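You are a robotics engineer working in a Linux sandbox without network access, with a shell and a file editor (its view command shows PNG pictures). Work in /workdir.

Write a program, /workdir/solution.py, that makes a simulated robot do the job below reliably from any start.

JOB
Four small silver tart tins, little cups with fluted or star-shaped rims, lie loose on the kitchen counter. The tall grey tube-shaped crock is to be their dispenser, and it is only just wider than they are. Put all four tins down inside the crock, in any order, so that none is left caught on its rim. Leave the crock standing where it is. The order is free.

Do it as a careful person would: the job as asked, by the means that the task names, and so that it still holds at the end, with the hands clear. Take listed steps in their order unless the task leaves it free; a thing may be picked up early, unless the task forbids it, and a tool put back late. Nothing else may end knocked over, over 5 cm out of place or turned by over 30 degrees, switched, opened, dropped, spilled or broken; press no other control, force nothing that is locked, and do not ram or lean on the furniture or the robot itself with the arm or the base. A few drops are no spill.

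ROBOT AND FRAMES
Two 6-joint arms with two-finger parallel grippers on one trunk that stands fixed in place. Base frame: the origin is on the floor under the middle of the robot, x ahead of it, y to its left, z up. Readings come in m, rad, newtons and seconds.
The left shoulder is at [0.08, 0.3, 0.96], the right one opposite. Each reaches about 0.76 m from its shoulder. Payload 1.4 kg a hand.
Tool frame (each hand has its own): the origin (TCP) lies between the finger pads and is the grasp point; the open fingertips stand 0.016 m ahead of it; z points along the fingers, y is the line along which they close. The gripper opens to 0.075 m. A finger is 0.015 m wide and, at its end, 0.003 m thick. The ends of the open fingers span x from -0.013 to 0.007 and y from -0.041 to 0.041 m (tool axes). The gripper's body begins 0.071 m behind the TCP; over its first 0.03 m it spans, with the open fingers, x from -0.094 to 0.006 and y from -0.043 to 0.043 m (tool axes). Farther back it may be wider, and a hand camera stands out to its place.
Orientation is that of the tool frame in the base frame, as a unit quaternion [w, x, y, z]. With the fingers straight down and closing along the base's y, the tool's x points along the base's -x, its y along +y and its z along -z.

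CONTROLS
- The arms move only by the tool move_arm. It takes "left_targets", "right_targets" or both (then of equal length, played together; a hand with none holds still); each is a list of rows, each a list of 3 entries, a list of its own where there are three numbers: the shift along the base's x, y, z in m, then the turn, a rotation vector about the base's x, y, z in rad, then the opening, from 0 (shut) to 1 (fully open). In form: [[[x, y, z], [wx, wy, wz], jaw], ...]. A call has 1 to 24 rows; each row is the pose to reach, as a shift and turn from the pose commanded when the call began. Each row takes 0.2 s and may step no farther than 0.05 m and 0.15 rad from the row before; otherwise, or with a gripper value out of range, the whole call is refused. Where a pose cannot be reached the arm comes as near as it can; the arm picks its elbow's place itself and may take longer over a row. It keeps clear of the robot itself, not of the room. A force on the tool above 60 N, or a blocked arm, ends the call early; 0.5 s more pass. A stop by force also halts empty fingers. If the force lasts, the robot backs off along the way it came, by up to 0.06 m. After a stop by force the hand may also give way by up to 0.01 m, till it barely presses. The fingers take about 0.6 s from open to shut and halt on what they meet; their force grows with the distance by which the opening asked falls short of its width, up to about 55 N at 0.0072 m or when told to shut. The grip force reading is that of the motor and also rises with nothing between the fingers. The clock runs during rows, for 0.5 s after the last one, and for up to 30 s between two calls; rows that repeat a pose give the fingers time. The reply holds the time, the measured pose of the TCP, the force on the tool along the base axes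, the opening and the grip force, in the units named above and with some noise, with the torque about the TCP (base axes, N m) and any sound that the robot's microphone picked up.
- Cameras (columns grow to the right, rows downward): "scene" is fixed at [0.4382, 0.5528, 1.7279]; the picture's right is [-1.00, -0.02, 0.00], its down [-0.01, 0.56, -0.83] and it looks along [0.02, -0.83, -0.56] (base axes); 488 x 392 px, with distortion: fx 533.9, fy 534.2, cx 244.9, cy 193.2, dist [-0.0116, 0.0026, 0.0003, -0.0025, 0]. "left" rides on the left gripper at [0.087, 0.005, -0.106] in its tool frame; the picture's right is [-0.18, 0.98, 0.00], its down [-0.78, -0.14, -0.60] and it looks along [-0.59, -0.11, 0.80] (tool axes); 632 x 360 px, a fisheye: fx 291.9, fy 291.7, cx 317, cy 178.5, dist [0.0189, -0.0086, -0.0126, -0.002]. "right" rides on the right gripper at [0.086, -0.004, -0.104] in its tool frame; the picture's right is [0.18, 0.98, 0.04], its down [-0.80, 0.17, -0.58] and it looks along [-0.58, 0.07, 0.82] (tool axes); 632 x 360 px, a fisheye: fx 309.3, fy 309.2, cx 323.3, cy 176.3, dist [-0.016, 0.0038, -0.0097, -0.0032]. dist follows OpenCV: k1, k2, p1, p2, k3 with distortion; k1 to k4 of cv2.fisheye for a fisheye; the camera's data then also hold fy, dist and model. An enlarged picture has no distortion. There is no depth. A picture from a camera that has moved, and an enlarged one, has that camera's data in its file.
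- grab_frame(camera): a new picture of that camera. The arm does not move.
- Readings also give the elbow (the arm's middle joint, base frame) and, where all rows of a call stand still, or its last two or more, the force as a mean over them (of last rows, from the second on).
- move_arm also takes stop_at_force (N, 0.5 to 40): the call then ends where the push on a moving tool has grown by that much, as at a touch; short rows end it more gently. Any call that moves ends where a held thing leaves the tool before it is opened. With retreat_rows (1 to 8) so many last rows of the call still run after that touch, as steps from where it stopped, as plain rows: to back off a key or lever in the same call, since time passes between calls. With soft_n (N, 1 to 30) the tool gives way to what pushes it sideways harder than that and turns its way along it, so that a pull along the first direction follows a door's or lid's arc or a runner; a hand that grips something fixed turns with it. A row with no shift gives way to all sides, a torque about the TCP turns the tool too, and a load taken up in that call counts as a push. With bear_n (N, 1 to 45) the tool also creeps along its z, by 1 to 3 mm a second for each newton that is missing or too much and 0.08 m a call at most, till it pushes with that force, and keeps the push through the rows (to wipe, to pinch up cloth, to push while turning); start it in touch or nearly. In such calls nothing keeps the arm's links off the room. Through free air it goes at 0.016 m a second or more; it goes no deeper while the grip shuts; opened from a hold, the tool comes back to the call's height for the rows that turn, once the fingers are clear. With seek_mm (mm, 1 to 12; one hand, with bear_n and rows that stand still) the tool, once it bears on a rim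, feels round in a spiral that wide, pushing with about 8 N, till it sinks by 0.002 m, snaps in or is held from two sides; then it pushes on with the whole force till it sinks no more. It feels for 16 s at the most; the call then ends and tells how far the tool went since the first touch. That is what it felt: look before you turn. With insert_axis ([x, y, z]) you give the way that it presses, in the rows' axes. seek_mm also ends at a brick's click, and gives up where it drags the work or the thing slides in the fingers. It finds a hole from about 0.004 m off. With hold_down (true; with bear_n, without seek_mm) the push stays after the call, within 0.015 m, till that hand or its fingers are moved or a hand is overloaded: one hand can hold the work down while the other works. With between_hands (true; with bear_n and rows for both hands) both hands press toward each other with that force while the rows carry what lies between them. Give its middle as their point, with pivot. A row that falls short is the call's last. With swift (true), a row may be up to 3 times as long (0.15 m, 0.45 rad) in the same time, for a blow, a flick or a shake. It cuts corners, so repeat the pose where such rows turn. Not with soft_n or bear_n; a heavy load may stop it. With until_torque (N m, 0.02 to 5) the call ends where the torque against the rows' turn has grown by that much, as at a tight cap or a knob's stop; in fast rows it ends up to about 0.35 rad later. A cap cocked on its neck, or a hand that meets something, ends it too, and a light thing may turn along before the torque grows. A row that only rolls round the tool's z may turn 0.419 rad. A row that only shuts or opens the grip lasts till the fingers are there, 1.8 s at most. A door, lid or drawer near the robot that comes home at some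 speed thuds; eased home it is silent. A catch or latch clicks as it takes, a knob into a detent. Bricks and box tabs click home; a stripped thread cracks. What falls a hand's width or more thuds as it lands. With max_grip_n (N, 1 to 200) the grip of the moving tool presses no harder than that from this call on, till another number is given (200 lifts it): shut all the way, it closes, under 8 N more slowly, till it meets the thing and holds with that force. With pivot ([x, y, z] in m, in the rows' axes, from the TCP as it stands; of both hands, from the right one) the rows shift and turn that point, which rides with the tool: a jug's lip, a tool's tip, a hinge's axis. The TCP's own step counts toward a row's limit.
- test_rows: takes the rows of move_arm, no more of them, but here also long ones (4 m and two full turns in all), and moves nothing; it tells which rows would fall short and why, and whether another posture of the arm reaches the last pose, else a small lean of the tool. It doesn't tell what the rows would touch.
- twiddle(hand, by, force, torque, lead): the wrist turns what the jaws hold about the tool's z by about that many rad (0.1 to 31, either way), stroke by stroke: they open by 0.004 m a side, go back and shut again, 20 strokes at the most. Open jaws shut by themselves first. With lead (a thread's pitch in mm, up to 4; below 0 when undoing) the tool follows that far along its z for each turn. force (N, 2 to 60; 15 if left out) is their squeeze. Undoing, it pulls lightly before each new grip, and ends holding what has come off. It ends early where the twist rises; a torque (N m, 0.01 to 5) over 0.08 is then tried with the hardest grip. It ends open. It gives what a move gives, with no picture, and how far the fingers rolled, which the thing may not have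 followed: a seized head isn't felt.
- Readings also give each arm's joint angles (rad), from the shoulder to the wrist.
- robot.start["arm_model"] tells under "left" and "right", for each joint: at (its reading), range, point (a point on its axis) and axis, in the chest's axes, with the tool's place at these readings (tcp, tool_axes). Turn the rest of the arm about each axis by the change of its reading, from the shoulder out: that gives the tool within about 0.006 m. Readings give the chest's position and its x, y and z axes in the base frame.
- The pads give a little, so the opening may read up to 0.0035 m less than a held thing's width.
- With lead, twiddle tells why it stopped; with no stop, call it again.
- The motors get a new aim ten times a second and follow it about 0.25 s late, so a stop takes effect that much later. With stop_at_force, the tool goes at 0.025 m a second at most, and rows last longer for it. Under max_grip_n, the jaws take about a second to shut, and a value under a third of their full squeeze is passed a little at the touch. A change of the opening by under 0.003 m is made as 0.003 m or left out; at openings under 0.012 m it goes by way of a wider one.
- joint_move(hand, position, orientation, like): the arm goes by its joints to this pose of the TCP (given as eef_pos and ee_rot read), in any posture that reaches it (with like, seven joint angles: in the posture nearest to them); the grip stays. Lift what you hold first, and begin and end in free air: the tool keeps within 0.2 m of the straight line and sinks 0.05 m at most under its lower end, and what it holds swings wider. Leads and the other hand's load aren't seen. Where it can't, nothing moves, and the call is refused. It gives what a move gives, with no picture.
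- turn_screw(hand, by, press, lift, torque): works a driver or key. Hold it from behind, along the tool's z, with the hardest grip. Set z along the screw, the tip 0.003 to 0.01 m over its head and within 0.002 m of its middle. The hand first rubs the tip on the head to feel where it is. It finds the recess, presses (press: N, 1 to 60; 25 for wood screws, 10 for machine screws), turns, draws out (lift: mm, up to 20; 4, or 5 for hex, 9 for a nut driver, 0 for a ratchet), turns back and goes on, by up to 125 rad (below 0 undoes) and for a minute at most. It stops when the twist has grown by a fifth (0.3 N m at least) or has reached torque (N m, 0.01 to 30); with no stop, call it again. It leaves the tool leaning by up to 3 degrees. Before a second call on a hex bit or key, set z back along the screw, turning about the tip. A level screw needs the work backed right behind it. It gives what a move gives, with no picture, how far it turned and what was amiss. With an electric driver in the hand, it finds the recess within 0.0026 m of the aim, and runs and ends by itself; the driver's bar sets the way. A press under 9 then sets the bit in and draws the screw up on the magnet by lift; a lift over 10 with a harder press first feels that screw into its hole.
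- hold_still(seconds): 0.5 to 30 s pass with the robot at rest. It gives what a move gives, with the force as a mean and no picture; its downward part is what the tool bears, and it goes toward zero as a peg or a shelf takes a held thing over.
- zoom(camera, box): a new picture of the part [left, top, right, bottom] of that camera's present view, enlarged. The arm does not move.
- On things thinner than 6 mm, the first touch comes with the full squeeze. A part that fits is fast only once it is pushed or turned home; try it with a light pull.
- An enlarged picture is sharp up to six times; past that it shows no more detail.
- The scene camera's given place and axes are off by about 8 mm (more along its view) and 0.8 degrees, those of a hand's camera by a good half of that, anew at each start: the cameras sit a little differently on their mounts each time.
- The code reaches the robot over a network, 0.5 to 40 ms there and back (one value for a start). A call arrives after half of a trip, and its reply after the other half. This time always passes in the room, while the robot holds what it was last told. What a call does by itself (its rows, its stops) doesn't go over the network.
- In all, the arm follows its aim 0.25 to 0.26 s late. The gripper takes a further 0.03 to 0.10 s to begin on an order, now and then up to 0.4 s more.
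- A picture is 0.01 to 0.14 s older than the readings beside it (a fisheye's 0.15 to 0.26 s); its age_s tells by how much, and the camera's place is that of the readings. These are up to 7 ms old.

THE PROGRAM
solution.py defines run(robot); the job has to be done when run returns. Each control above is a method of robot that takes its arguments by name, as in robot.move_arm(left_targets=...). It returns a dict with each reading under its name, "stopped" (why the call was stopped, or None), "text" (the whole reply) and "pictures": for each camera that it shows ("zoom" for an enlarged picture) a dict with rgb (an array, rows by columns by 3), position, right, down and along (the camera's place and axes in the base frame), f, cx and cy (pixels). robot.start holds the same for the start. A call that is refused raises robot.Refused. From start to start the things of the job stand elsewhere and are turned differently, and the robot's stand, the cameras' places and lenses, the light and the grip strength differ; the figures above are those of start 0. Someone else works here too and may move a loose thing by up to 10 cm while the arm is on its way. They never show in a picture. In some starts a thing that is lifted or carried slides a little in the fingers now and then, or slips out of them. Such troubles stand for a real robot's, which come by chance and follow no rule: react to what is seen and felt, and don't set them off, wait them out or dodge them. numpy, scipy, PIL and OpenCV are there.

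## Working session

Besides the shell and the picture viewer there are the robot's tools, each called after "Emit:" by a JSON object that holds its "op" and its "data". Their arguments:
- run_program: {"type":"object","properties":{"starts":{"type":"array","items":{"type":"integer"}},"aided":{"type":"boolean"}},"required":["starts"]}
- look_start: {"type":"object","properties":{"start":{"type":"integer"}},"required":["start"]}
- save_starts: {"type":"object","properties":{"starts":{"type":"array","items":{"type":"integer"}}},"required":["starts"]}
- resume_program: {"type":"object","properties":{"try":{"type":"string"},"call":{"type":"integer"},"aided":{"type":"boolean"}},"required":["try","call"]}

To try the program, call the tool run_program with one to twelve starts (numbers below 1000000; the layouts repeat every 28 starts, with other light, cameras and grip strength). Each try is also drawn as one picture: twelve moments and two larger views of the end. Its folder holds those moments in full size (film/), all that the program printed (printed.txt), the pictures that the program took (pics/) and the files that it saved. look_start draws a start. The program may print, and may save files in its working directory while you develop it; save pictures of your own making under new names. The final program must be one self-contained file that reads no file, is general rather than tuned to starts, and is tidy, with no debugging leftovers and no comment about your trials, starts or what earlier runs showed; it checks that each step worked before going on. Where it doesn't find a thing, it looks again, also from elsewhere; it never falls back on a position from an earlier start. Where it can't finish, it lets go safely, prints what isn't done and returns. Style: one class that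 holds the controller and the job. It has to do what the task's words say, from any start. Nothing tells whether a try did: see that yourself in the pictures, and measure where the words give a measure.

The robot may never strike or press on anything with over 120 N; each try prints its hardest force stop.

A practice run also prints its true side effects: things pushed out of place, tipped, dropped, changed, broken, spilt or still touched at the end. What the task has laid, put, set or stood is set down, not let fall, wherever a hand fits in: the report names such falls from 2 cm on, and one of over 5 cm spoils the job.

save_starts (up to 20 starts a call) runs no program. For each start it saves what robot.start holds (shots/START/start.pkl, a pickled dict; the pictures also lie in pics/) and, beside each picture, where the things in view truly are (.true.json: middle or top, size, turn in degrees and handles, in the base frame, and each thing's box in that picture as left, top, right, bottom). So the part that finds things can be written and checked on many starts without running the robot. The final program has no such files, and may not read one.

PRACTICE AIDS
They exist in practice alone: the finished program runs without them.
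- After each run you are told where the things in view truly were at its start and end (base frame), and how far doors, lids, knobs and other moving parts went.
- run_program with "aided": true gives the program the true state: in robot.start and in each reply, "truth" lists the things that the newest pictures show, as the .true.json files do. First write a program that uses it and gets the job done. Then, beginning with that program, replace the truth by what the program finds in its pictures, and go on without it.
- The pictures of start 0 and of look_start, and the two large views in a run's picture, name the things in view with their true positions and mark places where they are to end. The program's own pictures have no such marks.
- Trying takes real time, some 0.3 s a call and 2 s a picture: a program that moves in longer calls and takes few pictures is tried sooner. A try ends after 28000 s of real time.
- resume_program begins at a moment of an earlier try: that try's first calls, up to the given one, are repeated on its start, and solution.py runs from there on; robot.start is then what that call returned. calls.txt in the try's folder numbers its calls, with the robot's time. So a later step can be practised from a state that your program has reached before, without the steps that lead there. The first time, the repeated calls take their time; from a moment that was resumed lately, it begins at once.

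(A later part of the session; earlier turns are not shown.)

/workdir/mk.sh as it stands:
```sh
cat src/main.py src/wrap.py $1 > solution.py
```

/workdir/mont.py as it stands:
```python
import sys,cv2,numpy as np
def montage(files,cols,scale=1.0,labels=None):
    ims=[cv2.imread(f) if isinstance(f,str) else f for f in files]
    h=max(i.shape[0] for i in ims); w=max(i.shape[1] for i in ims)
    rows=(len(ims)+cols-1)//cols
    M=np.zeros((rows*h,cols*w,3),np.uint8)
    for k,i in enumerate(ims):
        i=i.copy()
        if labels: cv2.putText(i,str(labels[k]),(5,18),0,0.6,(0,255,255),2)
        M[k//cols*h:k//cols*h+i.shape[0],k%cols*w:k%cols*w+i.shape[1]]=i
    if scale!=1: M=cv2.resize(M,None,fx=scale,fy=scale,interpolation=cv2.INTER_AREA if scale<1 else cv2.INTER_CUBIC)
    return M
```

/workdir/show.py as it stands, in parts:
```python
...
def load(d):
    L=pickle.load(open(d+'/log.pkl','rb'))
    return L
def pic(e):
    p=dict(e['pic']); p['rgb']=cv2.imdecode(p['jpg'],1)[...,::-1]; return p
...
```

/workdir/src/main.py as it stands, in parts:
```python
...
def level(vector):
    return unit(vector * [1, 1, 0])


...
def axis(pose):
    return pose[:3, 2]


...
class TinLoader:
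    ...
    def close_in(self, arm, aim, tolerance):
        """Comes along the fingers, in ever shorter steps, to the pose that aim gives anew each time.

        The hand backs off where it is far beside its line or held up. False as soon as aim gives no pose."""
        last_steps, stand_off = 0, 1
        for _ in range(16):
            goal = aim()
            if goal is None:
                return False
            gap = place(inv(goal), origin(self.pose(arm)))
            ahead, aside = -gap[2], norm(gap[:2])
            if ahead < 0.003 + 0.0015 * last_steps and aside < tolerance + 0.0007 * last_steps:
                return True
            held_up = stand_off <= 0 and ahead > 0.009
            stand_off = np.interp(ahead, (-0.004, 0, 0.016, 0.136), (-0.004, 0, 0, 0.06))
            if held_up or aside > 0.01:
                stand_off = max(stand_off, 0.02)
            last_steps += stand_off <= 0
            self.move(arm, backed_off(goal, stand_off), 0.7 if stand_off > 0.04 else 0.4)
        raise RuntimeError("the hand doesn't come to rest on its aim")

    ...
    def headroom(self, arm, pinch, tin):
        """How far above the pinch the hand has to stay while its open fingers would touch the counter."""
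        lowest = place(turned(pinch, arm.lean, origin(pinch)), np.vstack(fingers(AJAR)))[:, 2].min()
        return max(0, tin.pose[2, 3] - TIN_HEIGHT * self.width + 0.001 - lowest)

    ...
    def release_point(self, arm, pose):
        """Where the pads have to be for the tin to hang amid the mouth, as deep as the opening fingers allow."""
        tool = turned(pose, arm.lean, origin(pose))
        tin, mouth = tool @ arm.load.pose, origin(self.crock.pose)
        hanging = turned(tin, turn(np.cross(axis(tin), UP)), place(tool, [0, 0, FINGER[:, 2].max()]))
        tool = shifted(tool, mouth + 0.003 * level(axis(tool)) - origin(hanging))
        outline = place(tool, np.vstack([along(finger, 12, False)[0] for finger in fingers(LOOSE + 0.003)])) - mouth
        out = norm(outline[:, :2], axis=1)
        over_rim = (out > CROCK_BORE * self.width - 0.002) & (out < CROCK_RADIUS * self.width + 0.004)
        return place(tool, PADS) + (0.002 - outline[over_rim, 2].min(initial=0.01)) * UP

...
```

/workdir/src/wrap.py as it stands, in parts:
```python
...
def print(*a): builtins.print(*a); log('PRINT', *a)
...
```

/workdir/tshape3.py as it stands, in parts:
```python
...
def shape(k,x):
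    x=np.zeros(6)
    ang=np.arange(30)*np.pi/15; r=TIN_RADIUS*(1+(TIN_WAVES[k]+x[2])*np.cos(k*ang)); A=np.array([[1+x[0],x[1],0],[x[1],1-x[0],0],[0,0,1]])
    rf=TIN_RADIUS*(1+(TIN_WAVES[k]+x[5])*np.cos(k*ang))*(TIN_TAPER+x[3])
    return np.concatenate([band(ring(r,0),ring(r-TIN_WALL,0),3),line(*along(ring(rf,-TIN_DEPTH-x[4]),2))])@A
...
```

```bash
cd /workdir && python3 gaps.py 029; sed -n 1,48p runs/029_start1099/out.txt | cut -c1-200
```

```text
029_start1004 IN 4 54 p5 d5 p2 p5 d4 p5 d4 p5 d4 grip 4,2,6,4 crock moved 0 minq 0.74 0.81 0.80 0.77 []
029_start1015 IN 4 69 p2 p5 d4 p5 d4 p5 d4 p6 d4 grip 5,5,4,2 crock moved 1 minq 0.78 0.64 0.77 0.55 []
029_start1020 IN 4 63 p5 d4 p5 d4 p6 d5 p5 d4 grip 3,1,3,5 crock moved 0 minq 0.73 0.82 0.79 0.84 []
029_start1029 IN 4 65 p4 d5 p5 d4 p5 d5 p5 d4 grip 2,2,3,4 crock moved 0 minq 0.73 0.61 0.73 0.82 []
029_start1071 IN 4 77 p5 d4 p6 d4 p5 d5 p5 d4 grip 3,5,5,3 crock moved 7 minq 0.82 0.82 0.68 0.6 []
029_start1087 IN 4 71 p6 d4 p5 d4 p5 d4 p5 d5 grip 2,4,3,5 crock moved 0 minq 0.73 0.77 0.77 0.8 []
029_start1092 IN 4 79 p5 d4 p5 d4 p5 d4 p5 d4 grip 3,5,3,5 crock moved 1 minq 0.62 0.69 0.66 0.8 []
029_start1099 IN 4 64 p10 p6 d4 p5 d5 p5 d4 p5 d4 grip 24,4,2,3,5 crock moved 1 minq 0.74 0.64 0.73 0.81 ['Trouble at 42 s: stopped in row 2 (left hand): the force on ']
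029_start1106 IN 4 76 p5 d4 p5 d4 p5 d4 p5 d5 grip 3,4,4,3 crock moved 2 minq 0.64 0.75 0.78 0.71 []
029_start1110 IN 4 80 p5 d4 p5 d4 p6 d4 p5 d4 grip 4,4,5,4 crock moved 0 minq 0.78 0.73 0.71 0.77 []
029_start1111 IN 4 74 p5 d4 p5 d4 p5 d4 p5 d4 grip 3,4,2,5 crock moved 0 minq 0.74 0.76 0.72 0.84 []
029_start1118 IN 4 78 p6 d4 p5 d4 p5 d4 p5 d4 grip 1,3,2,3 crock moved 0 minq 0.61 0.64 0.75 0.54 []
pick 51 entry mean [ 5.4 -2.4  0.5] sd [2.  2.8 1.6] min [ 2.5 -7.9 -3.2] max [10.4  4.6  4.4] | final mean [ 0.2 -0.   0.2] sd [1.4 2.2 1.3]
deliver 48 entry mean [ 8.6  0.5 -0.6] sd [2.9 3.5 2.1] min [ 3.1 -6.6 -5.3] max [14.3  7.7  3.1] | final mean [-0.1  0.5  0.6] sd [2.3 2.  1.4]
  t=2.0 park/rise left n=7 d=[-10, 0, 159] rot=14 at [384, 300, 1045] err [1, 1, -5] F [0.8, -0.5, 0.0] open 0.0749 
  t=4.9 survey/park left n=12 d=[-206, 305, 5] rot=69 at [177, 604, 1056] err [-2, -2, 6] F [1.0, 2.0, 2.6] open 0.0749 
  t=6.8 park/rise right n=7 d=[-10, 0, 165] rot=13 at [388, -299, 1048] err [1, 1, -2] F [-0.8, -0.3, -2.5] open 0.0749 
  t=9.8 survey/park right n=12 d=[-209, -307, 2] rot=69 at [176, -606, 1052] err [-3, -1, 2] F [-1.0, 2.4, -3.1] open 0.0749 
  t=22.7 measure/travel left n=21 d=[142, -308, 64] rot=132 at [321, 296, 1119] err [2, 0, -1] F [-0.1, 0.4, -1.5] open 0.0749 
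  t=25.0 measure/travel left n=9 d=[-49, -104, 26] rot=50 at [271, 192, 1145] err [-1, 0, 0] F [0.6, 0.4, 2.1] open 0.0749 
 pic 19 LOC kind 0 q 0.80 [523, 45, 948] err [24, -8, -19] true [499, 53, 967] lean [-3.7 -3.8  0. ] 
  t=27.1 measure/travel left n=6 d=[126, -64, -120] rot=1 at [394, 132, 1033] err [-3, 3, 8] F [-0.8, -0.8, 1.9] open 0.0749 
 pic 20 LOC kind 0 q 0.89 [514, 50, 945] err [15, -3, -22] true [499, 53, 967] lean [-2.  -3.1 -0. ] 
MEASURE 0.06407904559785114 0.8161581435953682 0.06330935251798561 0.835
SURVEY 21 [(0, 0.86, [505, 61, 949]), (10, 0.96, [549, -179, 835]), (6, 0.87, [454, -63, 835]), (6, 0.83, [384, 29, 835])] glimpses [[463, 198, 835]]
PICK left kind 6 [384, 29, 835] roll 90 tilt 26 heading -40 cost 0.00
  t=29.3 pick/travel left n=5 d=[-63, -59, -9] rot=26 at [336, 74, 1018] err [5, 1, -6] F [-2.7, 2.7, -2.4] open 0.0749 
 pic 21 LOC kind 6 q 0.82 [377, 41, 842] err [1, 15, -12] true [376, 26, 854] lean [-0.8 -1.3  0. ] 
   GAP pick ahead 165.0 fwd 54.1 side -4.2 tilt 26
  t=31.2 pick/close_in left n=6 d=[1, 5, -118] rot=0 at [336, 77, 905] err [-1, -2, 5] F [-0.9, -0.9, 1.6] open 0.0264 
 pic 22 LOC kind 6 q 0.77 [382, 37, 842] err [6, 11, -12] true [376, 26, 854] lean [-1.4 -2.   0. ] 
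   GAP pick ahead 66.7 fwd -2.9 side -2.0 tilt 26
  t=32.7 pick/close_in left n=4 d=[17, -12, -36] rot=0 at [352, 63, 868] err [-1, -2, -1] F [-0.6, 0.1, 1.9] open 0.0264 
 pic 23 LOC kind 6 q 0.74 [382, 35, 843] err [6, 9, -11] true [376, 26, 854] lean [-1.7 -1.9  0. ] 
   GAP pick ahead 24.3 fwd -1.5 side -1.6 tilt 26
  t=34.0 pick/close_in left n=3 d=[9, -5, -17] rot=0 at [356, 62, 848] err [-5, 4, -3] F [-6.2, 3.8, 4.9] open 0.0266 
 pic 24 LOC kind 6 q 0.81 [383, 34, 843] err [7, 8, -11] true [376, 26, 854] lean [-2.1 -2.1  0. ] 
   GAP pick ahead 4.6 fwd -7.9 side 0.5 tilt 26
  t=35.1 pick/close_in left n=2 d=[7, -6, -1] rot=1 at [356, 62, 848] err [-7, 6, 1] F [-8.5, 6.2, 7.4] open 0.0266 
 pic 25 LOC kind 6 q 0.81 [383, 34, 843] err [7, 8, -11] true [376, 26, 854] lean [-1.9 -2.1  0. ] 
   GAP pick ahead 4.8 fwd -7.9 side 0.5 tilt 26
  t=36.2 pick/close_in left n=2 d=[4, -6, -1] rot=1 at [356, 61, 848] err [-4, 6, 1] F [-11.2, 8.3, 12.4] open 0.0269 
 pic 26 LOC kind 6 q 0.82 [383, 34, 843] err [7, 8, -11] true [376, 26, 854] lean [-1.8 -2.2  0. ] 
   GAP pick ahead 4.5 fwd -7.6 side 0.4 tilt 26
  t=37.4 pick/close_in left n=2 d=[0, 0, -1] rot=2 at [355, 61, 847] err [0, 0, 0] F [-9.0, 4.1, 15.8] open 0.0269 
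 pic 27 LOC kind 6 q 0.83 [383, 34, 842] err [7, 8, -12] true [376, 26, 854] lean [-1.7 -2.2  0. ] 
   GAP pick ahead 5.0 fwd -7.8 side 0.3 tilt 26
  t=38.5 pick/close_in left n=2 d=[0, 0, -1] rot=1 at [355, 61, 847] err [0, 0, 1] F [-8.8, 3.5, 17.0] open 0.0269 
 pic 28 LOC kind 6 q 0.81 [383, 33, 842] err [7, 7, -12] true [376, 26, 854] lean [-1.7 -2.2  0. ] 
   GAP pick ahead 5.2 fwd -8.0 side 0.3 tilt 26
  t=39.6 pick/close_in left n=2 d=[0, 0, -1] rot=1 at [355, 61, 847] err [0, 0, 1] F [-11.2, 4.3, 16.4] open 0.0269 
 pic 29 LOC kind 6 q 0.81 [383, 33, 842] err [7, 7, -12] true [376, 26, 854] lean [-1.7 -2.3  0. ] 
   GAP pick ahead 5.3 fwd -8.0 side 0.4 tilt 26
  t=40.7 pick/close_in left n=2 d=[0, 0, -1] rot=1 at [355, 60, 847] err [0, 0, 1] F [-11.7, 3.8, 18.5] open 0.0269 
 pic 30 LOC kind 6 q 0.78 [383, 33, 842] err [7, 7, -12] true [376, 26, 854] lean [-1.7 -2.3  0. ] 
   GAP pick ahead 5.3 fwd -8.1 side 0.4 tilt 26
  t=41.8 pick/set_jaws left n=7 d=[-7, 6, -3] rot=0 at [355, 61, 847] err [7, -6, 3] F [-1.0, 0.3, 1.4] open 0.024 ['stops so far: 1, the hardest at 60 N', 'stopped in row 2 (left hand): the force on 
PRINT Trouble at 42 s: stopped in row 2 (left hand): the force on the tool passed its limit at 60 N (the readings are from after the stop); the commanded pose is now the measured one
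  t=43.7 let_go/set_jaws left n=7 d=[0, 0, 3] rot=0 at [356, 60, 848] err [1, -1, -2] F [0.1, -0.1, 0.0] open 0.0269 ['stops so far: 1, the hardest at 60 N']
  t=45.2 let_go/rise left n=5 d=[-10, 9, 47] rot=0 at [347, 70, 891] err [1, 1, -4] F [0.8, 1.1, -3.0] open 0.0269 ['stops so far: 1, the hardest at 60 N']
  t=46.9 let_go/rise left n=6 d=[-8, 6, 134] rot=0 at [337, 74, 1024] err [-2, -2, -1] F [0.1, 0.6, -1.8] open 0.0269 ['stops so far: 1, the hardest at 60 N']
  t=51.7 survey/park left n=21 d=[-3, 421, 1] rot=135 at [335, 496, 1030] err [1, 1, 6] F [-2.9, -2.1, -3.9] open 0.0269 ['stops so far: 1, the hardest at 60 N']
```

```bash
cd /workdir && grep -nE "PICK|LOC kind 0|SURVEY|MEASURE" runs/029_start1071/out.txt | cut -c1-110
```

```text
7: pic 19 LOC kind 0 q 0.82 [520, 45, 947] err [21, -8, -20] true [499, 53, 967] lean [-4.  -3.8  0. ] 
9: pic 20 LOC kind 0 q 0.88 [514, 48, 946] err [15, -4, -21] true [499, 53, 967] lean [-2.3 -3.5 -0. ] 
10:MEASURE 0.06434612986794816 0.8160148875093589 0.06330935251798561 0.835
11:SURVEY 21 [(0, 0.88, [501, 63, 950]), (6, 0.91, [376, 34, 835]), (6, 0.9, [446, -58, 835]), (10, 0.69, [540
12:PICK left kind 6 [376, 34, 835] roll 90 tilt 26 heading -40 cost 0.00
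32: pic 26 LOC kind 0 q 0.94 [505, 59, 954] err [6, 6, -13] true [499, 53, 967] lean [-1.8 -3.6 -0. ] load q 0
35: pic 27 LOC kind 0 q 0.91 [504, 59, 955] err [5, 6, -12] true [499, 53, 967] lean [-1.6 -3.7 -0. ] load q 0
38: pic 28 LOC kind 0 q 0.90 [504, 59, 955] err [5, 7, -12] true [499, 53, 967] lean [-1.5 -3.6 -0. ] load q 0
41: pic 29 LOC kind 0 q 0.85 [504, 59, 956] err [5, 7, -11] true [499, 53, 967] lean [-1.4 -3.7 -0. ] load q 0
46: pic 30 LOC kind 0 q 0.92 [503, 57, 954] err [4, 4, -13] true [499, 53, 967] lean [-1.7 -3.5 -0. ] 
47:PICK left kind 5 [458, 201, 835] roll -90 tilt 26 heading -14 cost 0.06
71: pic 37 LOC kind 0 q 0.90 [503, 56, 955] err [4, 3, -12] true [499, 53, 967] lean [-0.8 -3.6  0. ] load q 0
74: pic 38 LOC kind 0 q 0.88 [502, 57, 956] err [3, 4, -11] true [499, 53, 967] lean [-0.8 -3.6  0. ] load q 0
77: pic 39 LOC kind 0 q 0.82 [502, 57, 957] err [3, 5, -10] true [499, 53, 967] lean [-0.9 -3.4  0. ] load q 0
80: pic 40 LOC kind 0 q 0.82 [502, 58, 957] err [3, 5, -10] true [499, 53, 967] lean [-0.5 -3.6  0. ] load q 0
85: pic 41 LOC kind 0 q 0.87 [504, 59, 955] err [5, 6, -12] true [500, 53, 967] lean [-0.7 -3.5  0. ] 
86:PICK right kind 10 [540, -175, 835] roll 90 tilt 26 heading 15 cost 0.03
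107: pic 48 LOC kind 0 q 0.90 [502, 55, 964] err [2, 2, -3] true [500, 53, 967] lean [-0.6  0.3 -0. ] load q 0
110: pic 49 LOC kind 0 q 0.90 [501, 55, 966] err [1, 3, -1] true [500, 53, 967] lean [-0.5  0.5 -0. ] load q 0
113: pic 50 LOC kind 0 q 0.88 [501, 55, 966] err [1, 2, -1] true [500, 53, 967] lean [-0.4  0.4 -0. ] load q 0
116: pic 51 LOC kind 0 q 0.87 [501, 55, 965] err [0, 1, -2] true [501, 54, 967] lean [-0.4  0.3 -0. ] load q 0
119: pic 52 LOC kind 0 q 0.87 [503, 54, 966] err [3, 0, -1] true [501, 54, 967] lean [-0.4  0.3 -0. ] load q 0
124: pic 53 LOC kind 0 q 0.92 [503, 50, 963] err [2, -2, -4] true [501, 52, 967] lean [-0.3  0.  -0. ] 
125:PICK right kind 6 [446, -58, 835] roll 90 tilt 26 heading 32 cost 0.00
145: pic 59 LOC kind 0 q 0.86 [503, 53, 965] err [3, 2, -2] true [501, 52, 967] lean [-0.4  0.3 -0. ] load q 0
148: pic 60 LOC kind 0 q 0.89 [503, 54, 966] err [2, 2, -1] true [501, 52, 967] lean [-0.5  0.4 -0. ] load q 0
151: pic 61 LOC kind 0 q 0.89 [502, 53, 966] err [1, 1, -1] true [501, 52, 967] lean [-0.5  0.4 -0. ] load q 0
154: pic 62 LOC kind 0 q 0.87 [508, 55, 966] err [2, 1, -1] true [506, 54, 967] lean [-0.5  0.4 -0. ] load q 0
159: pic 63 LOC kind 0 q 0.92 [510, 53, 965] err [4, -2, -2] true [506, 54, 967] lean [-0.5  0.2 -0. ] 
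162:SURVEY 82 [(0, 0.82, [508, 64, 950])] glimpses []
```

```bash
cd /workdir && python3 - <<'E'
from show import *
ims=[]
for d,ii in (('029_start1099',(23,24,30)),('029_start1071',(52,61,62))):
    L=load('runs/'+d)
    for i in ii:
        im=pic(L[i])['rgb'][...,::-1]; h=im.shape[0]
        ims.append(cv2.resize(im[h//10:h*7//10,h//5:h*4//5],(520,520),interpolation=cv2.INTER_CUBIC))
cv2.imwrite('v/z.jpg',montage(ims,3,1,['1099:23','24','30','1071:52','61','62']))
E
sed -n '113,124p;148,159p' runs/029_start1071/out.txt | cut -c1-190
```

```text
 pic 50 LOC kind 0 q 0.88 [501, 55, 966] err [1, 2, -1] true [500, 53, 967] lean [-0.4  0.4 -0. ] load q 0.85 [-2, 23, 13] [-0.04  0.45 -0.89] err [-3, 1, 1] true [507, 56, 979]
   GAP deliver ahead 9.3 fwd 5.6 side -0.0 tilt 26
  t=122.1 deliver/close_in right n=2 d=[-1, -1, -11] rot=1 at [481, 42, 971] err [-1, 0, 0] F [1.2, -0.1, 1.7] open 0.0043 
 pic 51 LOC kind 0 q 0.87 [501, 55, 965] err [0, 1, -2] true [501, 54, 967] lean [-0.4  0.3 -0. ] load q 0.68 [0, 22, 9] [-0.04  0.44 -0.9 ] err [-5, 1, 4] true [505, 56, 968]
   GAP deliver ahead 5.1 fwd -0.8 side 2.7 tilt 26
  t=123.3 deliver/close_in right n=2 d=[4, 0, -4] rot=0 at [483, 42, 966] err [-2, 1, 0] F [0.4, -0.6, 1.8] open 0.0039 
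 pic 52 LOC kind 0 q 0.87 [503, 54, 966] err [3, 0, -1] true [501, 54, 967] lean [-0.4  0.3 -0. ] load q 0.79 [-2, 24, 14] [-0.04  0.44 -0.9 ] err [-1, 0, 1] true [506, 57, 963]
   GAP deliver ahead -6.2 fwd -2.2 side 1.9 tilt 26
  t=125.6 deliver/set_jaws right n=7 d=[0, 0, 0] rot=0 at [486, 44, 968] err [3, 2, 1] F [3.0, 2.3, 2.4] open 0.014 
  t=127.0 deliver right n=4 d=[0, 0, 30] rot=0 at [484, 43, 994] err [-2, -1, -4] F [-5.8, -3.4, -2.4] open 0.014 
  t=128.3 deliver right n=4 d=[-32, -28, 31] rot=0 at [456, 19, 1016] err [3, 4, -9] F [6.6, 4.4, 2.0] open 0.014 
 pic 53 LOC kind 0 q 0.92 [503, 50, 963] err [2, -2, -4] true [501, 52, 967] lean [-0.3  0.  -0. ] 
 pic 60 LOC kind 0 q 0.89 [503, 54, 966] err [2, 2, -1] true [501, 52, 967] lean [-0.5  0.4 -0. ] load q 0.85 [-1, 23, 11] [-0.06  0.48 -0.87] err [-3, 1, 3] true [495, 44, 993]
   GAP deliver ahead 33.0 fwd -3.5 side 0.2 tilt 26
  t=150.1 deliver/close_in right n=3 d=[11, 8, -20] rot=0 at [483, 38, 977] err [0, 0, 1] F [-4.7, -3.4, -2.4] open 0.0027 
 pic 61 LOC kind 0 q 0.89 [502, 53, 966] err [1, 1, -1] true [501, 52, 967] lean [-0.5  0.4 -0. ] load q 0.70 [-1, 22, 10] [-0.06  0.48 -0.88] err [-5, 1, 3] true [507, 52, 974]
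   GAP deliver ahead 10.0 fwd 0.6 side 0.8 tilt 26
  t=151.3 deliver/close_in right n=2 d=[4, 2, -9] rot=1 at [488, 43, 973] err [2, 3, 5] F [1.0, 0.2, 2.0] open 0.0027 
 pic 62 LOC kind 0 q 0.87 [508, 55, 966] err [2, 1, -1] true [506, 54, 967] lean [-0.5  0.4 -0. ] load q 0.72 [-1, 23, 11] [-0.05  0.48 -0.88] err [-3, 1, 3] true [512, 57, 970]
   GAP deliver ahead 3.9 fwd 0.5 side 2.2 tilt 26
  t=153.6 deliver/set_jaws right n=7 d=[0, 0, 0] rot=0 at [488, 43, 973] err [0, 0, 0] F [-1.1, -2.1, 0.5] open 0.0137 
  t=154.9 deliver right n=4 d=[0, 0, 30] rot=0 at [490, 43, 1000] err [1, 1, -3] F [-4.1, -3.1, -1.6] open 0.0137 
  t=156.3 deliver right n=4 d=[-30, -26, 25] rot=1 at [460, 20, 1015] err [0, 3, -10] F [4.3, 3.2, 2.6] open 0.0137 
 pic 63 LOC kind 0 q 0.92 [510, 53, 965] err [4, -2, -2] true [506, 54, 967] lean [-0.5  0.2 -0. ] 
```

View /workdir/v/z.jpg

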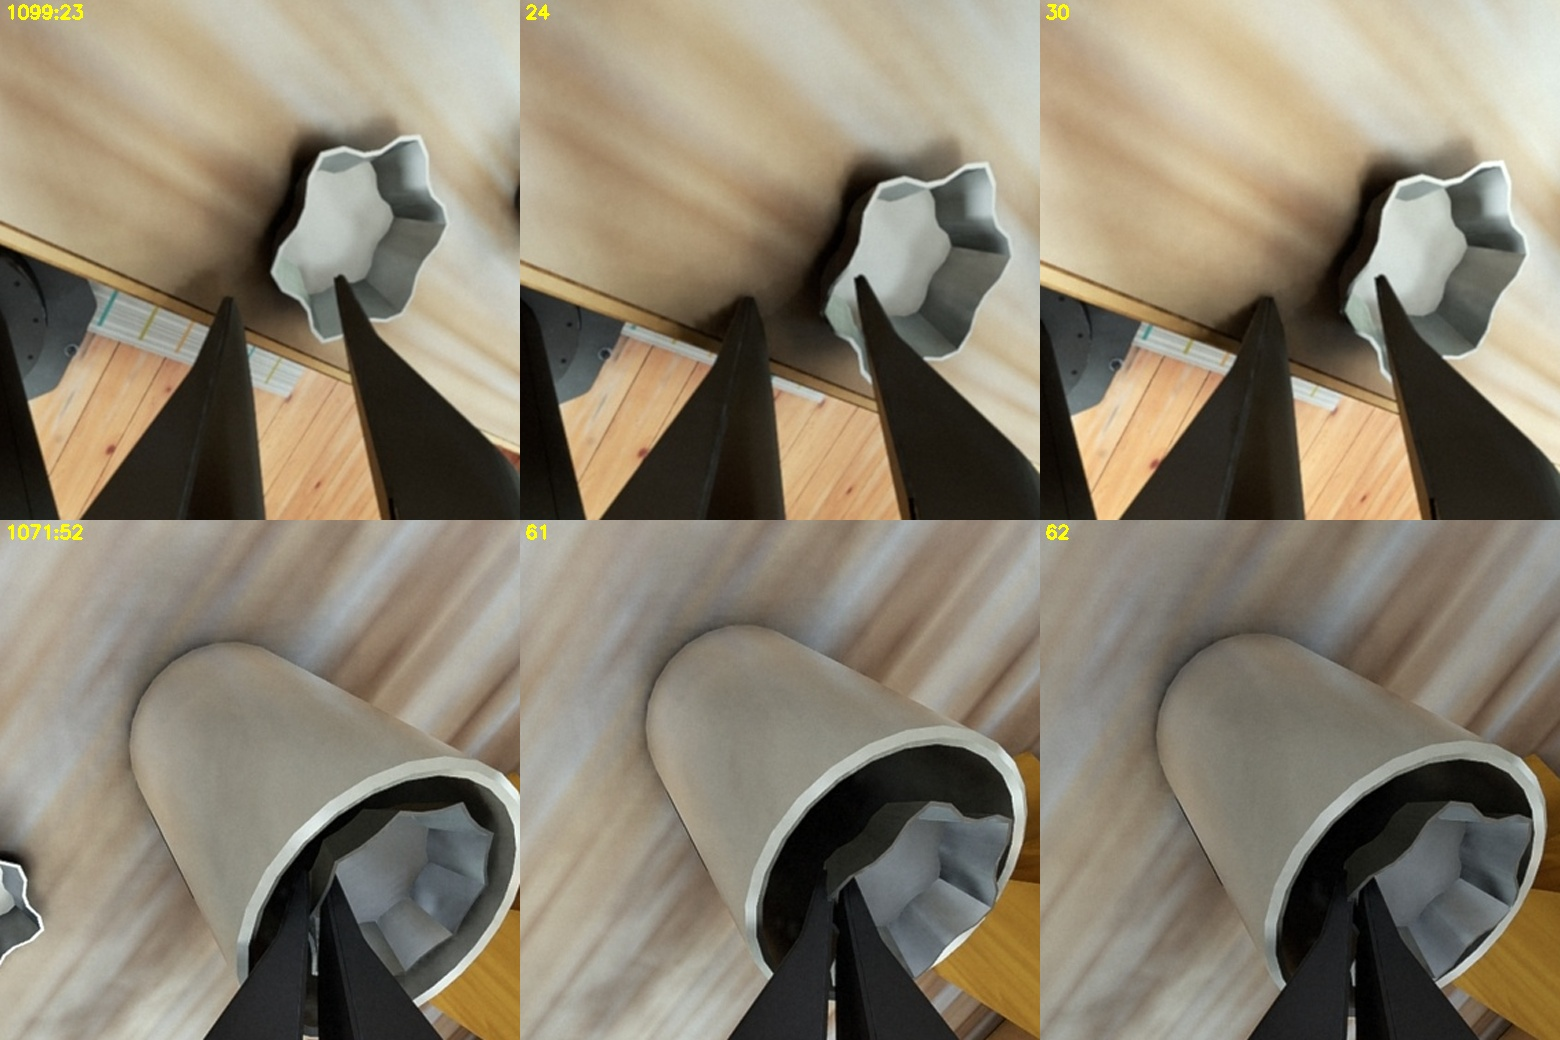

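```bash
cd /workdir && cat > rel.py <<'E'
import sys,glob,re,numpy as np
rows=[]
for d in sorted(sum((glob.glob(f'runs/{a}*') for a in sys.argv[1:]),[])):
    L=open(d+'/out.txt').read().split('\n'); first=None
    for i,l in enumerate(L):
        if l.startswith('PICK'): kind=int(l.split()[3]); side=0.3 if 'left' in l else -0.3; first=None
        if 'load q' in l:
            t=[np.array(eval(x)) for x in re.findall(r'true (\[.*?\])',l)]
            if len(t)==2: c,tin=t; first=c if first is None else first
        if 'GAP deliver' in l: tilt=float(l.split()[-1])
        if 'deliver/set_jaws' in l and first is not None:
            after=[np.array(eval(x)) for x in re.findall(r'LOC kind 0.* true (\[.*?\])','\n'.join(L[i:i+5]))]
            f=c[:2]-[0.07,side]*np.array(1000); f/=np.linalg.norm(f); o=(tin-c)
            rows.append([kind,tilt,o[:2]@f,np.cross(f,o[:2]),o[2],(c-first)[:2]@f,(after[0]-c)[:2]@f if after else 0])
R=np.array(rows); np.set_printoptions(precision=1,suppress=True,linewidth=160)
for lo,hi in ((0,30),(30,40),(40,70)):
    r=R[(R[:,1]>=lo)&(R[:,1]<hi)]
    print(lo,hi,len(r),'fwd side z push_in push_out: mean',r[:,2:].mean(0),'sd',r[:,2:].std(0),'min',r[:,2:].min(0),'max',r[:,2:].max(0))
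print(R[np.abs(R[:,5:]).max(1)>1.6])
E
python3 rel.py 018 019 020 029 2>&1 | grep -v Warn
```

```text
  rows.append([kind,tilt,o[:2]@f,np.cross(f,o[:2]),o[2],(c-first)[:2]@f,(after[0]-c)[:2]@f if after else 0])
0 30 28 fwd side z push_in push_out: mean [ 5.1  0.1  5.   0.2 -0. ] sd [1.6 2.5 4.4 1.  0.4] min [ 1.4 -4.1 -4.  -0.3 -1.3] max [ 8.7  6.9 17.   5.1  0.9]
30 40 44 fwd side z push_in push_out: mean [ 4.9 -0.8 12.1  0.   0.1] sd [2.3 2.7 4.3 0.  0.4] min [-1.1 -6.7  4.   0.  -1. ] max [ 8.9  3.7 20.   0.   1.7]
40 70 68 fwd side z push_in push_out: mean [ 3.5  0.2 19.7 -0.  -0. ] sd [3.  3.1 5.  0.1 0.3] min [-7.4 -7.2  8.  -0.5 -2.2] max [ 8.   6.  34.   0.   0.9]
[[ 6.  40.   8.  -4.1  8.  -0.5 -2.2]
 [ 6.  26.   6.5 -1.5  3.   5.1  0. ]
 [10.  38.   6.3 -3.1 10.   0.   1.7]]
```

```bash
cd /workdir && python3 - <<'E'
s=open('src/main.py').read()
s=s.replace("mouth + 0.003 * level(axis(tool))","mouth + 0.0015 * level(axis(tool))")
s=s.replace("""                stand_off = max(stand_off, 0.02)
""","""                stand_off = max(stand_off, 0.02)
            elif aside > 0.006:
                stand_off = max(stand_off, 0.008)
""")
s=s.replace("The hand backs off where it is far beside its line or held up.","The hand backs off where it is beside its line or held up.")
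s=s.replace("TIN_HEIGHT * self.width + 0.001 - lowest","TIN_HEIGHT * self.width + 0.0015 - lowest")
open('src/main.py','w').write(s)
E
python3 tmock.py 0 7 12 20 && sh mk.sh
```

```text
 0 rise 0.13/- park 0.13/156 travel 0.12/57 close_ 0.08/-7 pick 0.06/- delive 0.15/-7 t 111 cpu 1.3
 7 rise 0.13/- park 0.13/57 travel 0.13/57 close_ 0.19/-5 pick 0.33/- delive 0.13/-5 t 115 cpu 2.0
12 rise 0.13/- park 0.13/- travel 0.12/56 close_ 0.10/-2 pick 0.07/- delive 0.06/-2 t 105 cpu 2.2
20 rise 0.13/- park 0.13/57 travel 0.12/57 close_ 0.06/-3 pick 0.06/- delive 0.05/-3 t 152 cpu 3.5
```

Emit:
{"op": "run_program", "data": {"starts": [1099,1043,1034,1065,1073,1083,1090,1057,1108,1042,1088,1028], "aided": true}}

```text
start 1099: the program ran to its end; ended at 189 s after 180 calls; force stops 0; side effects: none; picture: runs/030_start1099/film.png
truly, at the start (base frame, m): tart tin middle [0.444, -0.063, 0.844], turned 15.0 degrees; utensil crock middle [0.517, 0.047, 0.901], turned 72.0 degrees; tart tin middle [0.535, -0.177, 0.844], turned -65.0 degrees; tart tin middle [0.456, 0.187, 0.844], turned -102.0 degrees; tart tin middle [0.376, 0.026, 0.844], turned -111.0 degrees; candle drawer middle [0.515, 0.028, 0.719], slid to 0.0 (shut 0.0, open 0.331); slotted wooden block middle [0.676, 0.08, 0.929], turned -37.0 degrees; faucet spout middle [0.761, -0.511, 0.901], turned to 0.0 degrees (shut 0.0, open 92.0); hot tap middle [0.809, -0.463, 0.881], turned to 0.0 degrees (shut 0.0, open 70.0)
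truly, at the end (base frame, m): tart tin middle [0.493, 0.051, 0.868], turned 13.0 degrees; utensil crock middle [0.517, 0.047, 0.901], turned 72.0 degrees; tart tin middle [0.494, 0.049, 0.86], turned -42.0 degrees; tart tin middle [0.491, 0.058, 0.88], turned -117.0 degrees; tart tin middle [0.493, 0.05, 0.851], turned -87.0 degrees
truly, parts that move: candle drawer slides from 0 (shut) to 331 (open) mm: 0 at the start, 0 to 0 on the way, 0 at the end; faucet spout turns from 0 (shut) to 92 (open) degrees: 0 at the start, 0 to 0 on the way, 0 at the end; hot tap turns from 0 (shut) to 70 (open) degrees: 0 at the start, 0 to 0 on the way, 0 at the end; paper towel roll turns from 0 (shut) to 360 (open) degrees: -0 at the start, -0 to -0 on the way, -0 at the end; drinking water tap turns from 0 (shut) to 50 (open) degrees: -0 at the start, -0 to -0 on the way, -0 at the end
All four tins are down inside the crock.
time 182 cpu 53 pics 103

start 1043: the program ran to its end; ended at 170 s after 151 calls; force stops 0; side effects: none; picture: runs/030_start1043/film.png
truly, at the start (base frame, m): tart tin middle [0.444, -0.063, 0.844], turned 15.0 degrees; utensil crock middle [0.517, 0.047, 0.901], turned 72.0 degrees; tart tin middle [0.535, -0.177, 0.844], turned -65.0 degrees; tart tin middle [0.456, 0.187, 0.844], turned -102.0 degrees; tart tin middle [0.376, 0.026, 0.844], turned -111.0 degrees; candle drawer middle [0.515, 0.028, 0.719], slid to 0.0 (shut 0.0, open 0.331); slotted wooden block middle [0.676, 0.08, 0.929], turned -37.0 degrees; faucet spout middle [0.761, -0.511, 0.901], turned to 0.0 degrees (shut 0.0, open 92.0)
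truly, at the end (base frame, m): tart tin middle [0.494, 0.049, 0.88], turned 13.0 degrees; utensil crock middle [0.517, 0.047, 0.901], turned 72.0 degrees; tart tin middle [0.493, 0.055, 0.869], turned -13.0 degrees; tart tin middle [0.493, 0.056, 0.86], turned -108.0 degrees; tart tin middle [0.493, 0.055, 0.851], turned -108.0 degrees
truly, parts that move: candle drawer slides from 0 (shut) to 331 (open) mm: 0 at the start, 0 to 0 on the way, 0 at the end; faucet spout turns from 0 (shut) to 92 (open) degrees: 0 at the start, 0 to 0 on the way, 0 at the end; hot tap turns from 0 (shut) to 70 (open) degrees: 0 at the start, 0 to 0 on the way, 0 at the end; drinking water tap turns from 0 (shut) to 50 (open) degrees: -0 at the start, -0 to -0 on the way, -0 at the end; paper towel roll turns from 0 (shut) to 360 (open) degrees: -0 at the start, -0 to -0 on the way, -0 at the end
All four tins are down inside the crock.
time 163 cpu 43 pics 80

start 1034: the program ran to its end; ended at 188 s after 160 calls; force stops 0; side effects: none; picture: runs/030_start1034/film.png
truly, at the start (base frame, m): tart tin middle [0.437, -0.241, 0.885], turned -15.0 degrees; utensil crock middle [0.576, -0.05, 0.943], turned 35.0 degrees; tart tin middle [0.572, -0.191, 0.885], turned -177.0 degrees; tart tin middle [0.572, 0.104, 0.885], turned 166.0 degrees; tart tin middle [0.41, -0.105, 0.885], turned -165.0 degrees; candle drawer middle [0.555, -0.031, 0.755], slid to 0.0 (shut 0.0, open 0.345)
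truly, at the end (base frame, m): utensil crock middle [0.576, -0.05, 0.943], turned 35.0 degrees; tart tin middle [0.56, -0.035, 0.911], turned -178.0 degrees; tart tin middle [0.561, -0.036, 0.919], turned 172.0 degrees; tart tin middle [0.56, -0.034, 0.892], turned -132.0 degrees
truly, parts that move: candle drawer slides from 0 (shut) to 345 (open) mm: 0 at the start, 0 to 0 on the way, 0 at the end; drinking water tap turns from 0 (shut) to 50 (open) degrees: -0 at the start, -0 to -0 on the way, -0 at the end; hot tap turns from 0 (shut) to 70 (open) degrees: 0 at the start, 0 to 0 on the way, 0 at the end; faucet spout turns from 0 (shut) to 92 (open) degrees: 0 at the start, 0 to 0 on the way, 0 at the end
All four tins are down inside the crock.
time 180 cpu 49 pics 83

start 1065: the program ran to its end; ended at 223 s after 187 calls; force stops 0; side effects: none; picture: runs/030_start1065/film.png
truly, at the start (base frame, m): tart tin middle [0.527, -0.212, 0.888], turned 25.0 degrees; utensil crock middle [0.548, -0.066, 0.95], turned 2.0 degrees; tart tin middle [0.636, -0.227, 0.888], turned 102.0 degrees; tart tin middle [0.482, 0.074, 0.888], turned -137.0 degrees; tart tin middle [0.415, -0.049, 0.888], turned -75.0 degrees; candle drawer middle [0.564, 0.001, 0.756], slid to 0.0 (shut 0.0, open 0.348)
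truly, at the end (base frame, m): tart tin middle [0.544, -0.046, 0.927], turned 40.0 degrees; utensil crock middle [0.548, -0.066, 0.95], turned 2.0 degrees; tart tin middle [0.542, -0.043, 0.918], turned -130.0 degrees; tart tin middle [0.548, -0.048, 0.896], turned -90.0 degrees
truly, parts that move: candle drawer slides from 0 (shut) to 348 (open) mm: 0 at the start, 0 to 0 on the way, 0 at the end; drinking water tap turns from 0 (shut) to 50 (open) degrees: -0 at the start, -0 to -0 on the way, -0 at the end; faucet spout turns from 0 (shut) to 92 (open) degrees: 0 at the start, 0 to 0 on the way, 0 at the end; hot tap turns from 0 (shut) to 70 (open) degrees: 0 at the start, 0 to 0 on the way, 0 at the end; paper towel roll turns from 0 (shut) to 360 (open) degrees: 0 at the start, 0 to 0 on the way, 0 at the end
All four tins are down inside the crock.
time 216 cpu 55 pics 103

start 1073: the program ran to its end; ended at 181 s after 172 calls; force stops 0; side effects: none; picture: runs/030_start1073/film.png
truly, at the start (base frame, m): tart tin middle [0.554, -0.147, 0.853], turned -9.0 degrees; utensil crock middle [0.648, 0.003, 0.911], turned -106.0 degrees; tart tin middle [0.719, -0.122, 0.853], turned -105.0 degrees; tart tin middle [0.501, 0.093, 0.853], turned -49.0 degrees; tart tin middle [0.494, -0.068, 0.853], turned 6.0 degrees; candle drawer middle [0.624, 0.072, 0.727], slid to 0.0 (shut 0.0, open 0.336); slotted wooden block middle [0.778, 0.133, 0.943], turned 47.0 degrees
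truly, at the end (base frame, m): tart tin middle [0.667, 0.001, 0.86], turned -5.0 degrees; utensil crock middle [0.648, 0.003, 0.911], turned -106.0 degrees; tart tin middle [0.664, 0.002, 0.892], turned -92.0 degrees; tart tin middle [0.665, -0.003, 0.872], turned -96.0 degrees; tart tin middle [0.667, 0.0, 0.88], turned -3.0 degrees
truly, parts that move: candle drawer slides from 0 (shut) to 336 (open) mm: 0 at the start, 0 to 0 on the way, 0 at the end; paper towel roll turns from 0 (shut) to 360 (open) degrees: 0 at the start, 0 to 0 on the way, 0 at the end; drinking water tap turns from 0 (shut) to 50 (open) degrees: -0 at the start, -0 to -0 on the way, -0 at the end; faucet spout turns from 0 (shut) to 92 (open) degrees: 0 at the start, 0 to 0 on the way, 0 at the end; hot tap turns from 0 (shut) to 70 (open) degrees: 0 at the start, 0 to 0 on the way, 0 at the end
All four tins are down inside the crock.
time 173 cpu 52 pics 98

start 1083: the program ran to its end; ended at 198 s after 168 calls; force stops 0; side effects: none; picture: runs/030_start1083/film.png
truly, at the start (base frame, m): tart tin middle [0.531, -0.049, 0.882], turned 18.0 degrees; utensil crock middle [0.653, 0.045, 0.939], turned 176.0 degrees; tart tin middle [0.649, -0.153, 0.882], turned -79.0 degrees; tart tin middle [0.538, 0.21, 0.882], turned -85.0 degrees; tart tin middle [0.494, 0.094, 0.882], turned 46.0 degrees; candle drawer middle [0.643, 0.055, 0.753], slid to 0.0 (shut 0.0, open 0.343)
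truly, at the end (base frame, m): tart tin middle [0.652, 0.024, 0.907], turned 2.0 degrees; utensil crock middle [0.653, 0.045, 0.939], turned 176.0 degrees; tart tin middle [0.644, 0.023, 0.918], turned -49.0 degrees; tart tin middle [0.652, 0.025, 0.889], turned -86.0 degrees; tart tin middle [0.653, 0.025, 0.898], turned 49.0 degrees
truly, parts that move: candle drawer slides from 0 (shut) to 343 (open) mm: 0 at the start, 0 to 0 on the way, 0 at the end; drinking water tap turns from 0 (shut) to 50 (open) degrees: -0 at the start, -0 to -0 on the way, -0 at the end; hot tap turns from 0 (shut) to 70 (open) degrees: 0 at the start, 0 to 0 on the way, 0 at the end; faucet spout turns from 0 (shut) to 92 (open) degrees: 0 at the start, 0 to 0 on the way, 0 at the end; paper towel roll turns from 0 (shut) to 360 (open) degrees: 0 at the start, 0 to 0 on the way, 0 at the end
All four tins are down inside the crock.
time 190 cpu 47 pics 85

start 1090: the program ran to its end; ended at 188 s after 164 calls; force stops 0; side effects: none; picture: runs/030_start1090/film.png
truly, at the start (base frame, m): tart tin middle [0.437, -0.241, 0.885], turned -15.0 degrees; utensil crock middle [0.576, -0.05, 0.943], turned 35.0 degrees; tart tin middle [0.572, -0.191, 0.885], turned -177.0 degrees; tart tin middle [0.572, 0.104, 0.885], turned 166.0 degrees; tart tin middle [0.41, -0.105, 0.885], turned -165.0 degrees; candle drawer middle [0.555, -0.031, 0.755], slid to 0.0 (shut 0.0, open 0.345)
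truly, at the end (base frame, m): utensil crock middle [0.576, -0.049, 0.943], turned 35.0 degrees; tart tin middle [0.565, -0.031, 0.909], turned -168.0 degrees; tart tin middle [0.565, -0.031, 0.919], turned 159.0 degrees; tart tin middle [0.565, -0.031, 0.892], turned 166.0 degrees
truly, parts that move: candle drawer slides from 0 (shut) to 345 (open) mm: 0 at the start, 0 to 0 on the way, 0 at the end; drinking water tap turns from 0 (shut) to 50 (open) degrees: -0 at the start, -0 to -0 on the way, -0 at the end; paper towel roll turns from 0 (shut) to 360 (open) degrees: -0 at the start, -0 to -0 on the way, -0 at the end
All four tins are down inside the crock.
time 181 cpu 47 pics 84

start 1057: the program ran to its end; ended at 176 s after 157 calls; force stops 0; side effects: none; picture: runs/030_start1057/film.png
truly, at the start (base frame, m): tart tin middle [0.564, -0.151, 0.89], turned 28.0 degrees; utensil crock middle [0.609, 0.0, 0.951], turned -169.0 degrees; tart tin middle [0.661, -0.214, 0.89], turned 167.0 degrees; tart tin middle [0.57, 0.135, 0.89], turned -35.0 degrees; tart tin middle [0.455, -0.01, 0.89], turned -32.0 degrees; candle drawer middle [0.588, -0.027, 0.759], slid to 0.0 (shut 0.0, open 0.346)
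truly, at the end (base frame, m): tart tin middle [0.608, -0.021, 0.897], turned 54.0 degrees; utensil crock middle [0.608, 0.0, 0.951], turned -169.0 degrees; tart tin middle [0.607, -0.023, 0.919], turned 148.0 degrees; tart tin middle [0.609, -0.018, 0.927], turned -42.0 degrees; tart tin middle [0.605, -0.025, 0.91], turned -34.0 degrees
truly, parts that move: candle drawer slides from 0 (shut) to 346 (open) mm: 0 at the start, 0 to 0 on the way, 0 at the end; paper towel roll turns from 0 (shut) to 360 (open) degrees: -0 at the start, -0 to -0 on the way, -0 at the end; drinking water tap turns from 0 (shut) to 50 (open) degrees: -0 at the start, -0 to -0 on the way, -0 at the end; hot tap turns from 0 (shut) to 70 (open) degrees: 0 at the start, 0 to 0 on the way, 0 at the end; faucet spout turns from 0 (shut) to 92 (open) degrees: 0 at the start, 0 to 0 on the way, 0 at the end
All four tins are down inside the crock.
time 169 cpu 44 pics 82

start 1108: the program ran to its end; ended at 181 s after 154 calls; force stops 0; side effects: none; picture: runs/030_start1108/film.png
truly, at the start (base frame, m): tart tin middle [0.544, -0.033, 0.866], turned -165.0 degrees; utensil crock middle [0.599, 0.142, 0.922], turned -165.0 degrees; tart tin middle [0.646, -0.045, 0.866], turned 169.0 degrees; tart tin middle [0.463, 0.229, 0.866], turned -177.0 degrees; tart tin middle [0.432, 0.026, 0.866], turned 82.0 degrees; candle drawer middle [0.572, 0.138, 0.739], slid to 0.0 (shut 0.0, open 0.337)
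truly, at the end (base frame, m): tart tin middle [0.603, 0.123, 0.893], turned -174.0 degrees; utensil crock middle [0.599, 0.142, 0.922], turned -165.0 degrees; tart tin middle [0.603, 0.125, 0.901], turned -123.0 degrees; tart tin middle [0.603, 0.123, 0.873], turned -135.0 degrees; tart tin middle [0.603, 0.119, 0.885], turned 92.0 degrees
truly, parts that move: candle drawer slides from 0 (shut) to 337 (open) mm: 0 at the start, 0 to 0 on the way, 0 at the end; paper towel roll turns from 0 (shut) to 360 (open) degrees: 0 at the start, 0 to 0 on the way, 0 at the end; drinking water tap turns from 0 (shut) to 50 (open) degrees: -0 at the start, -0 to -0 on the way, -0 at the end; faucet spout turns from 0 (shut) to 92 (open) degrees: 0 at the start, 0 to 0 on the way, 0 at the end; hot tap turns from 0 (shut) to 70 (open) degrees: 0 at the start, 0 to 0 on the way, 0 at the end
All four tins are down inside the crock.
time 172 cpu 49 pics 80

start 1042: the program ran to its end; ended at 171 s after 153 calls; force stops 0; side effects: none; picture: runs/030_start1042/film.png
truly, at the start (base frame, m): tart tin middle [0.587, -0.096, 0.883], turned 81.0 degrees; utensil crock middle [0.626, 0.154, 0.945], turned -134.0 degrees; tart tin middle [0.694, -0.093, 0.883], turned -99.0 degrees; tart tin middle [0.422, 0.242, 0.883], turned 115.0 degrees; tart tin middle [0.525, 0.014, 0.883], turned -12.0 degrees; candle drawer middle [0.574, 0.076, 0.752], slid to 0.0 (shut 0.0, open 0.348)
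truly, at the end (base frame, m): tart tin middle [0.637, 0.14, 0.91], turned 104.0 degrees; utensil crock middle [0.626, 0.154, 0.945], turned -134.0 degrees; tart tin middle [0.644, 0.143, 0.922], turned -116.0 degrees; tart tin middle [0.638, 0.14, 0.891], turned 109.0 degrees; tart tin middle [0.638, 0.14, 0.9], turned 10.0 degrees
truly, parts that move: candle drawer slides from 0 (shut) to 348 (open) mm: 0 at the start, 0 to 0 on the way, 0 at the end; paper towel roll turns from 0 (shut) to 360 (open) degrees: -0 at the start, -0 to -0 on the way, -0 at the end; drinking water tap turns from 0 (shut) to 50 (open) degrees: -0 at the start, -0 to -0 on the way, -0 at the end; hot tap turns from 0 (shut) to 70 (open) degrees: 0 at the start, 0 to 0 on the way, 0 at the end; faucet spout turns from 0 (shut) to 92 (open) degrees: 0 at the start, 0 to 0 on the way, 0 at the end
All four tins are down inside the crock.
time 164 cpu 45 pics 81

start 1088: the program ran to its end; ended at 179 s after 160 calls; force stops 0; side effects: none; picture: runs/030_start1088/film.png
truly, at the start (base frame, m): tart tin middle [0.567, -0.226, 0.887], turned -90.0 degrees; utensil crock middle [0.655, -0.058, 0.947], turned 172.0 degrees; tart tin middle [0.647, -0.234, 0.887], turned -154.0 degrees; tart tin middle [0.478, 0.026, 0.887], turned -155.0 degrees; tart tin middle [0.428, -0.1, 0.887], turned 129.0 degrees; candle drawer middle [0.584, -0.014, 0.756], slid to 0.0 (shut 0.0, open 0.347)
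truly, at the end (base frame, m): tart tin middle [0.652, -0.077, 0.894], turned -95.0 degrees; utensil crock middle [0.655, -0.058, 0.947], turned 172.0 degrees; tart tin middle [0.655, -0.083, 0.93], turned -166.0 degrees; tart tin middle [0.652, -0.078, 0.915], turned 173.0 degrees
truly, parts that move: candle drawer slides from 0 (shut) to 347 (open) mm: 0 at the start, 0 to 0 on the way, 0 at the end; paper towel roll turns from 0 (shut) to 360 (open) degrees: 0 at the start, 0 to 0 on the way, 0 at the end; drinking water tap turns from 0 (shut) to 50 (open) degrees: -0 at the start, -0 to -0 on the way, -0 at the end; faucet spout turns from 0 (shut) to 92 (open) degrees: 0 at the start, 0 to 0 on the way, 0 at the end; hot tap turns from 0 (shut) to 70 (open) degrees: 0 at the start, 0 to 0 on the way, 0 at the end
All four tins are down inside the crock.
time 172 cpu 47 pics 84

start 1028: the program ran to its end; ended at 222 s after 190 calls; force stops 0; side effects: none; picture: runs/030_start1028/film.png
truly, at the start (base frame, m): tart tin middle [0.715, -0.064, 0.877], turned -50.0 degrees; utensil crock middle [0.672, 0.111, 0.934], turned -24.0 degrees; tart tin middle [0.781, 0.01, 0.877], turned -53.0 degrees; tart tin middle [0.484, 0.136, 0.877], turned 51.0 degrees; tart tin middle [0.615, -0.091, 0.877], turned 151.0 degrees; candle drawer middle [0.587, 0.08, 0.75], slid to 0.0 (shut 0.0, open 0.34); slotted wooden block middle [0.727, 0.28, 0.961], turned 27.0 degrees
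truly, at the end (base frame, m): tart tin middle [0.681, 0.133, 0.902], turned -100.0 degrees; utensil crock middle [0.672, 0.111, 0.934], turned -24.0 degrees; tart tin middle [0.679, 0.132, 0.911], turned -64.0 degrees; tart tin middle [0.68, 0.133, 0.884], turned 80.0 degrees; tart tin middle [0.68, 0.133, 0.893], turned 169.0 degrees
truly, parts that move: candle drawer slides from 0 (shut) to 340 (open) mm: 0 at the start, 0 to 0 on the way, 0 at the end; drinking water tap turns from 0 (shut) to 50 (open) degrees: -0 at the start, -0 to -0 on the way, -0 at the end; paper towel roll turns from 0 (shut) to 360 (open) degrees: 0 at the start, 0 to 0 on the way, 0 at the end; hot tap turns from 0 (shut) to 70 (open) degrees: 0 at the start, 0 to 0 on the way, 0 at the end; faucet spout turns from 0 (shut) to 92 (open) degrees: 0 at the start, 0 to 0 on the way, 0 at the end
All four tins are down inside the crock.
time 215 cpu 50 pics 91
```

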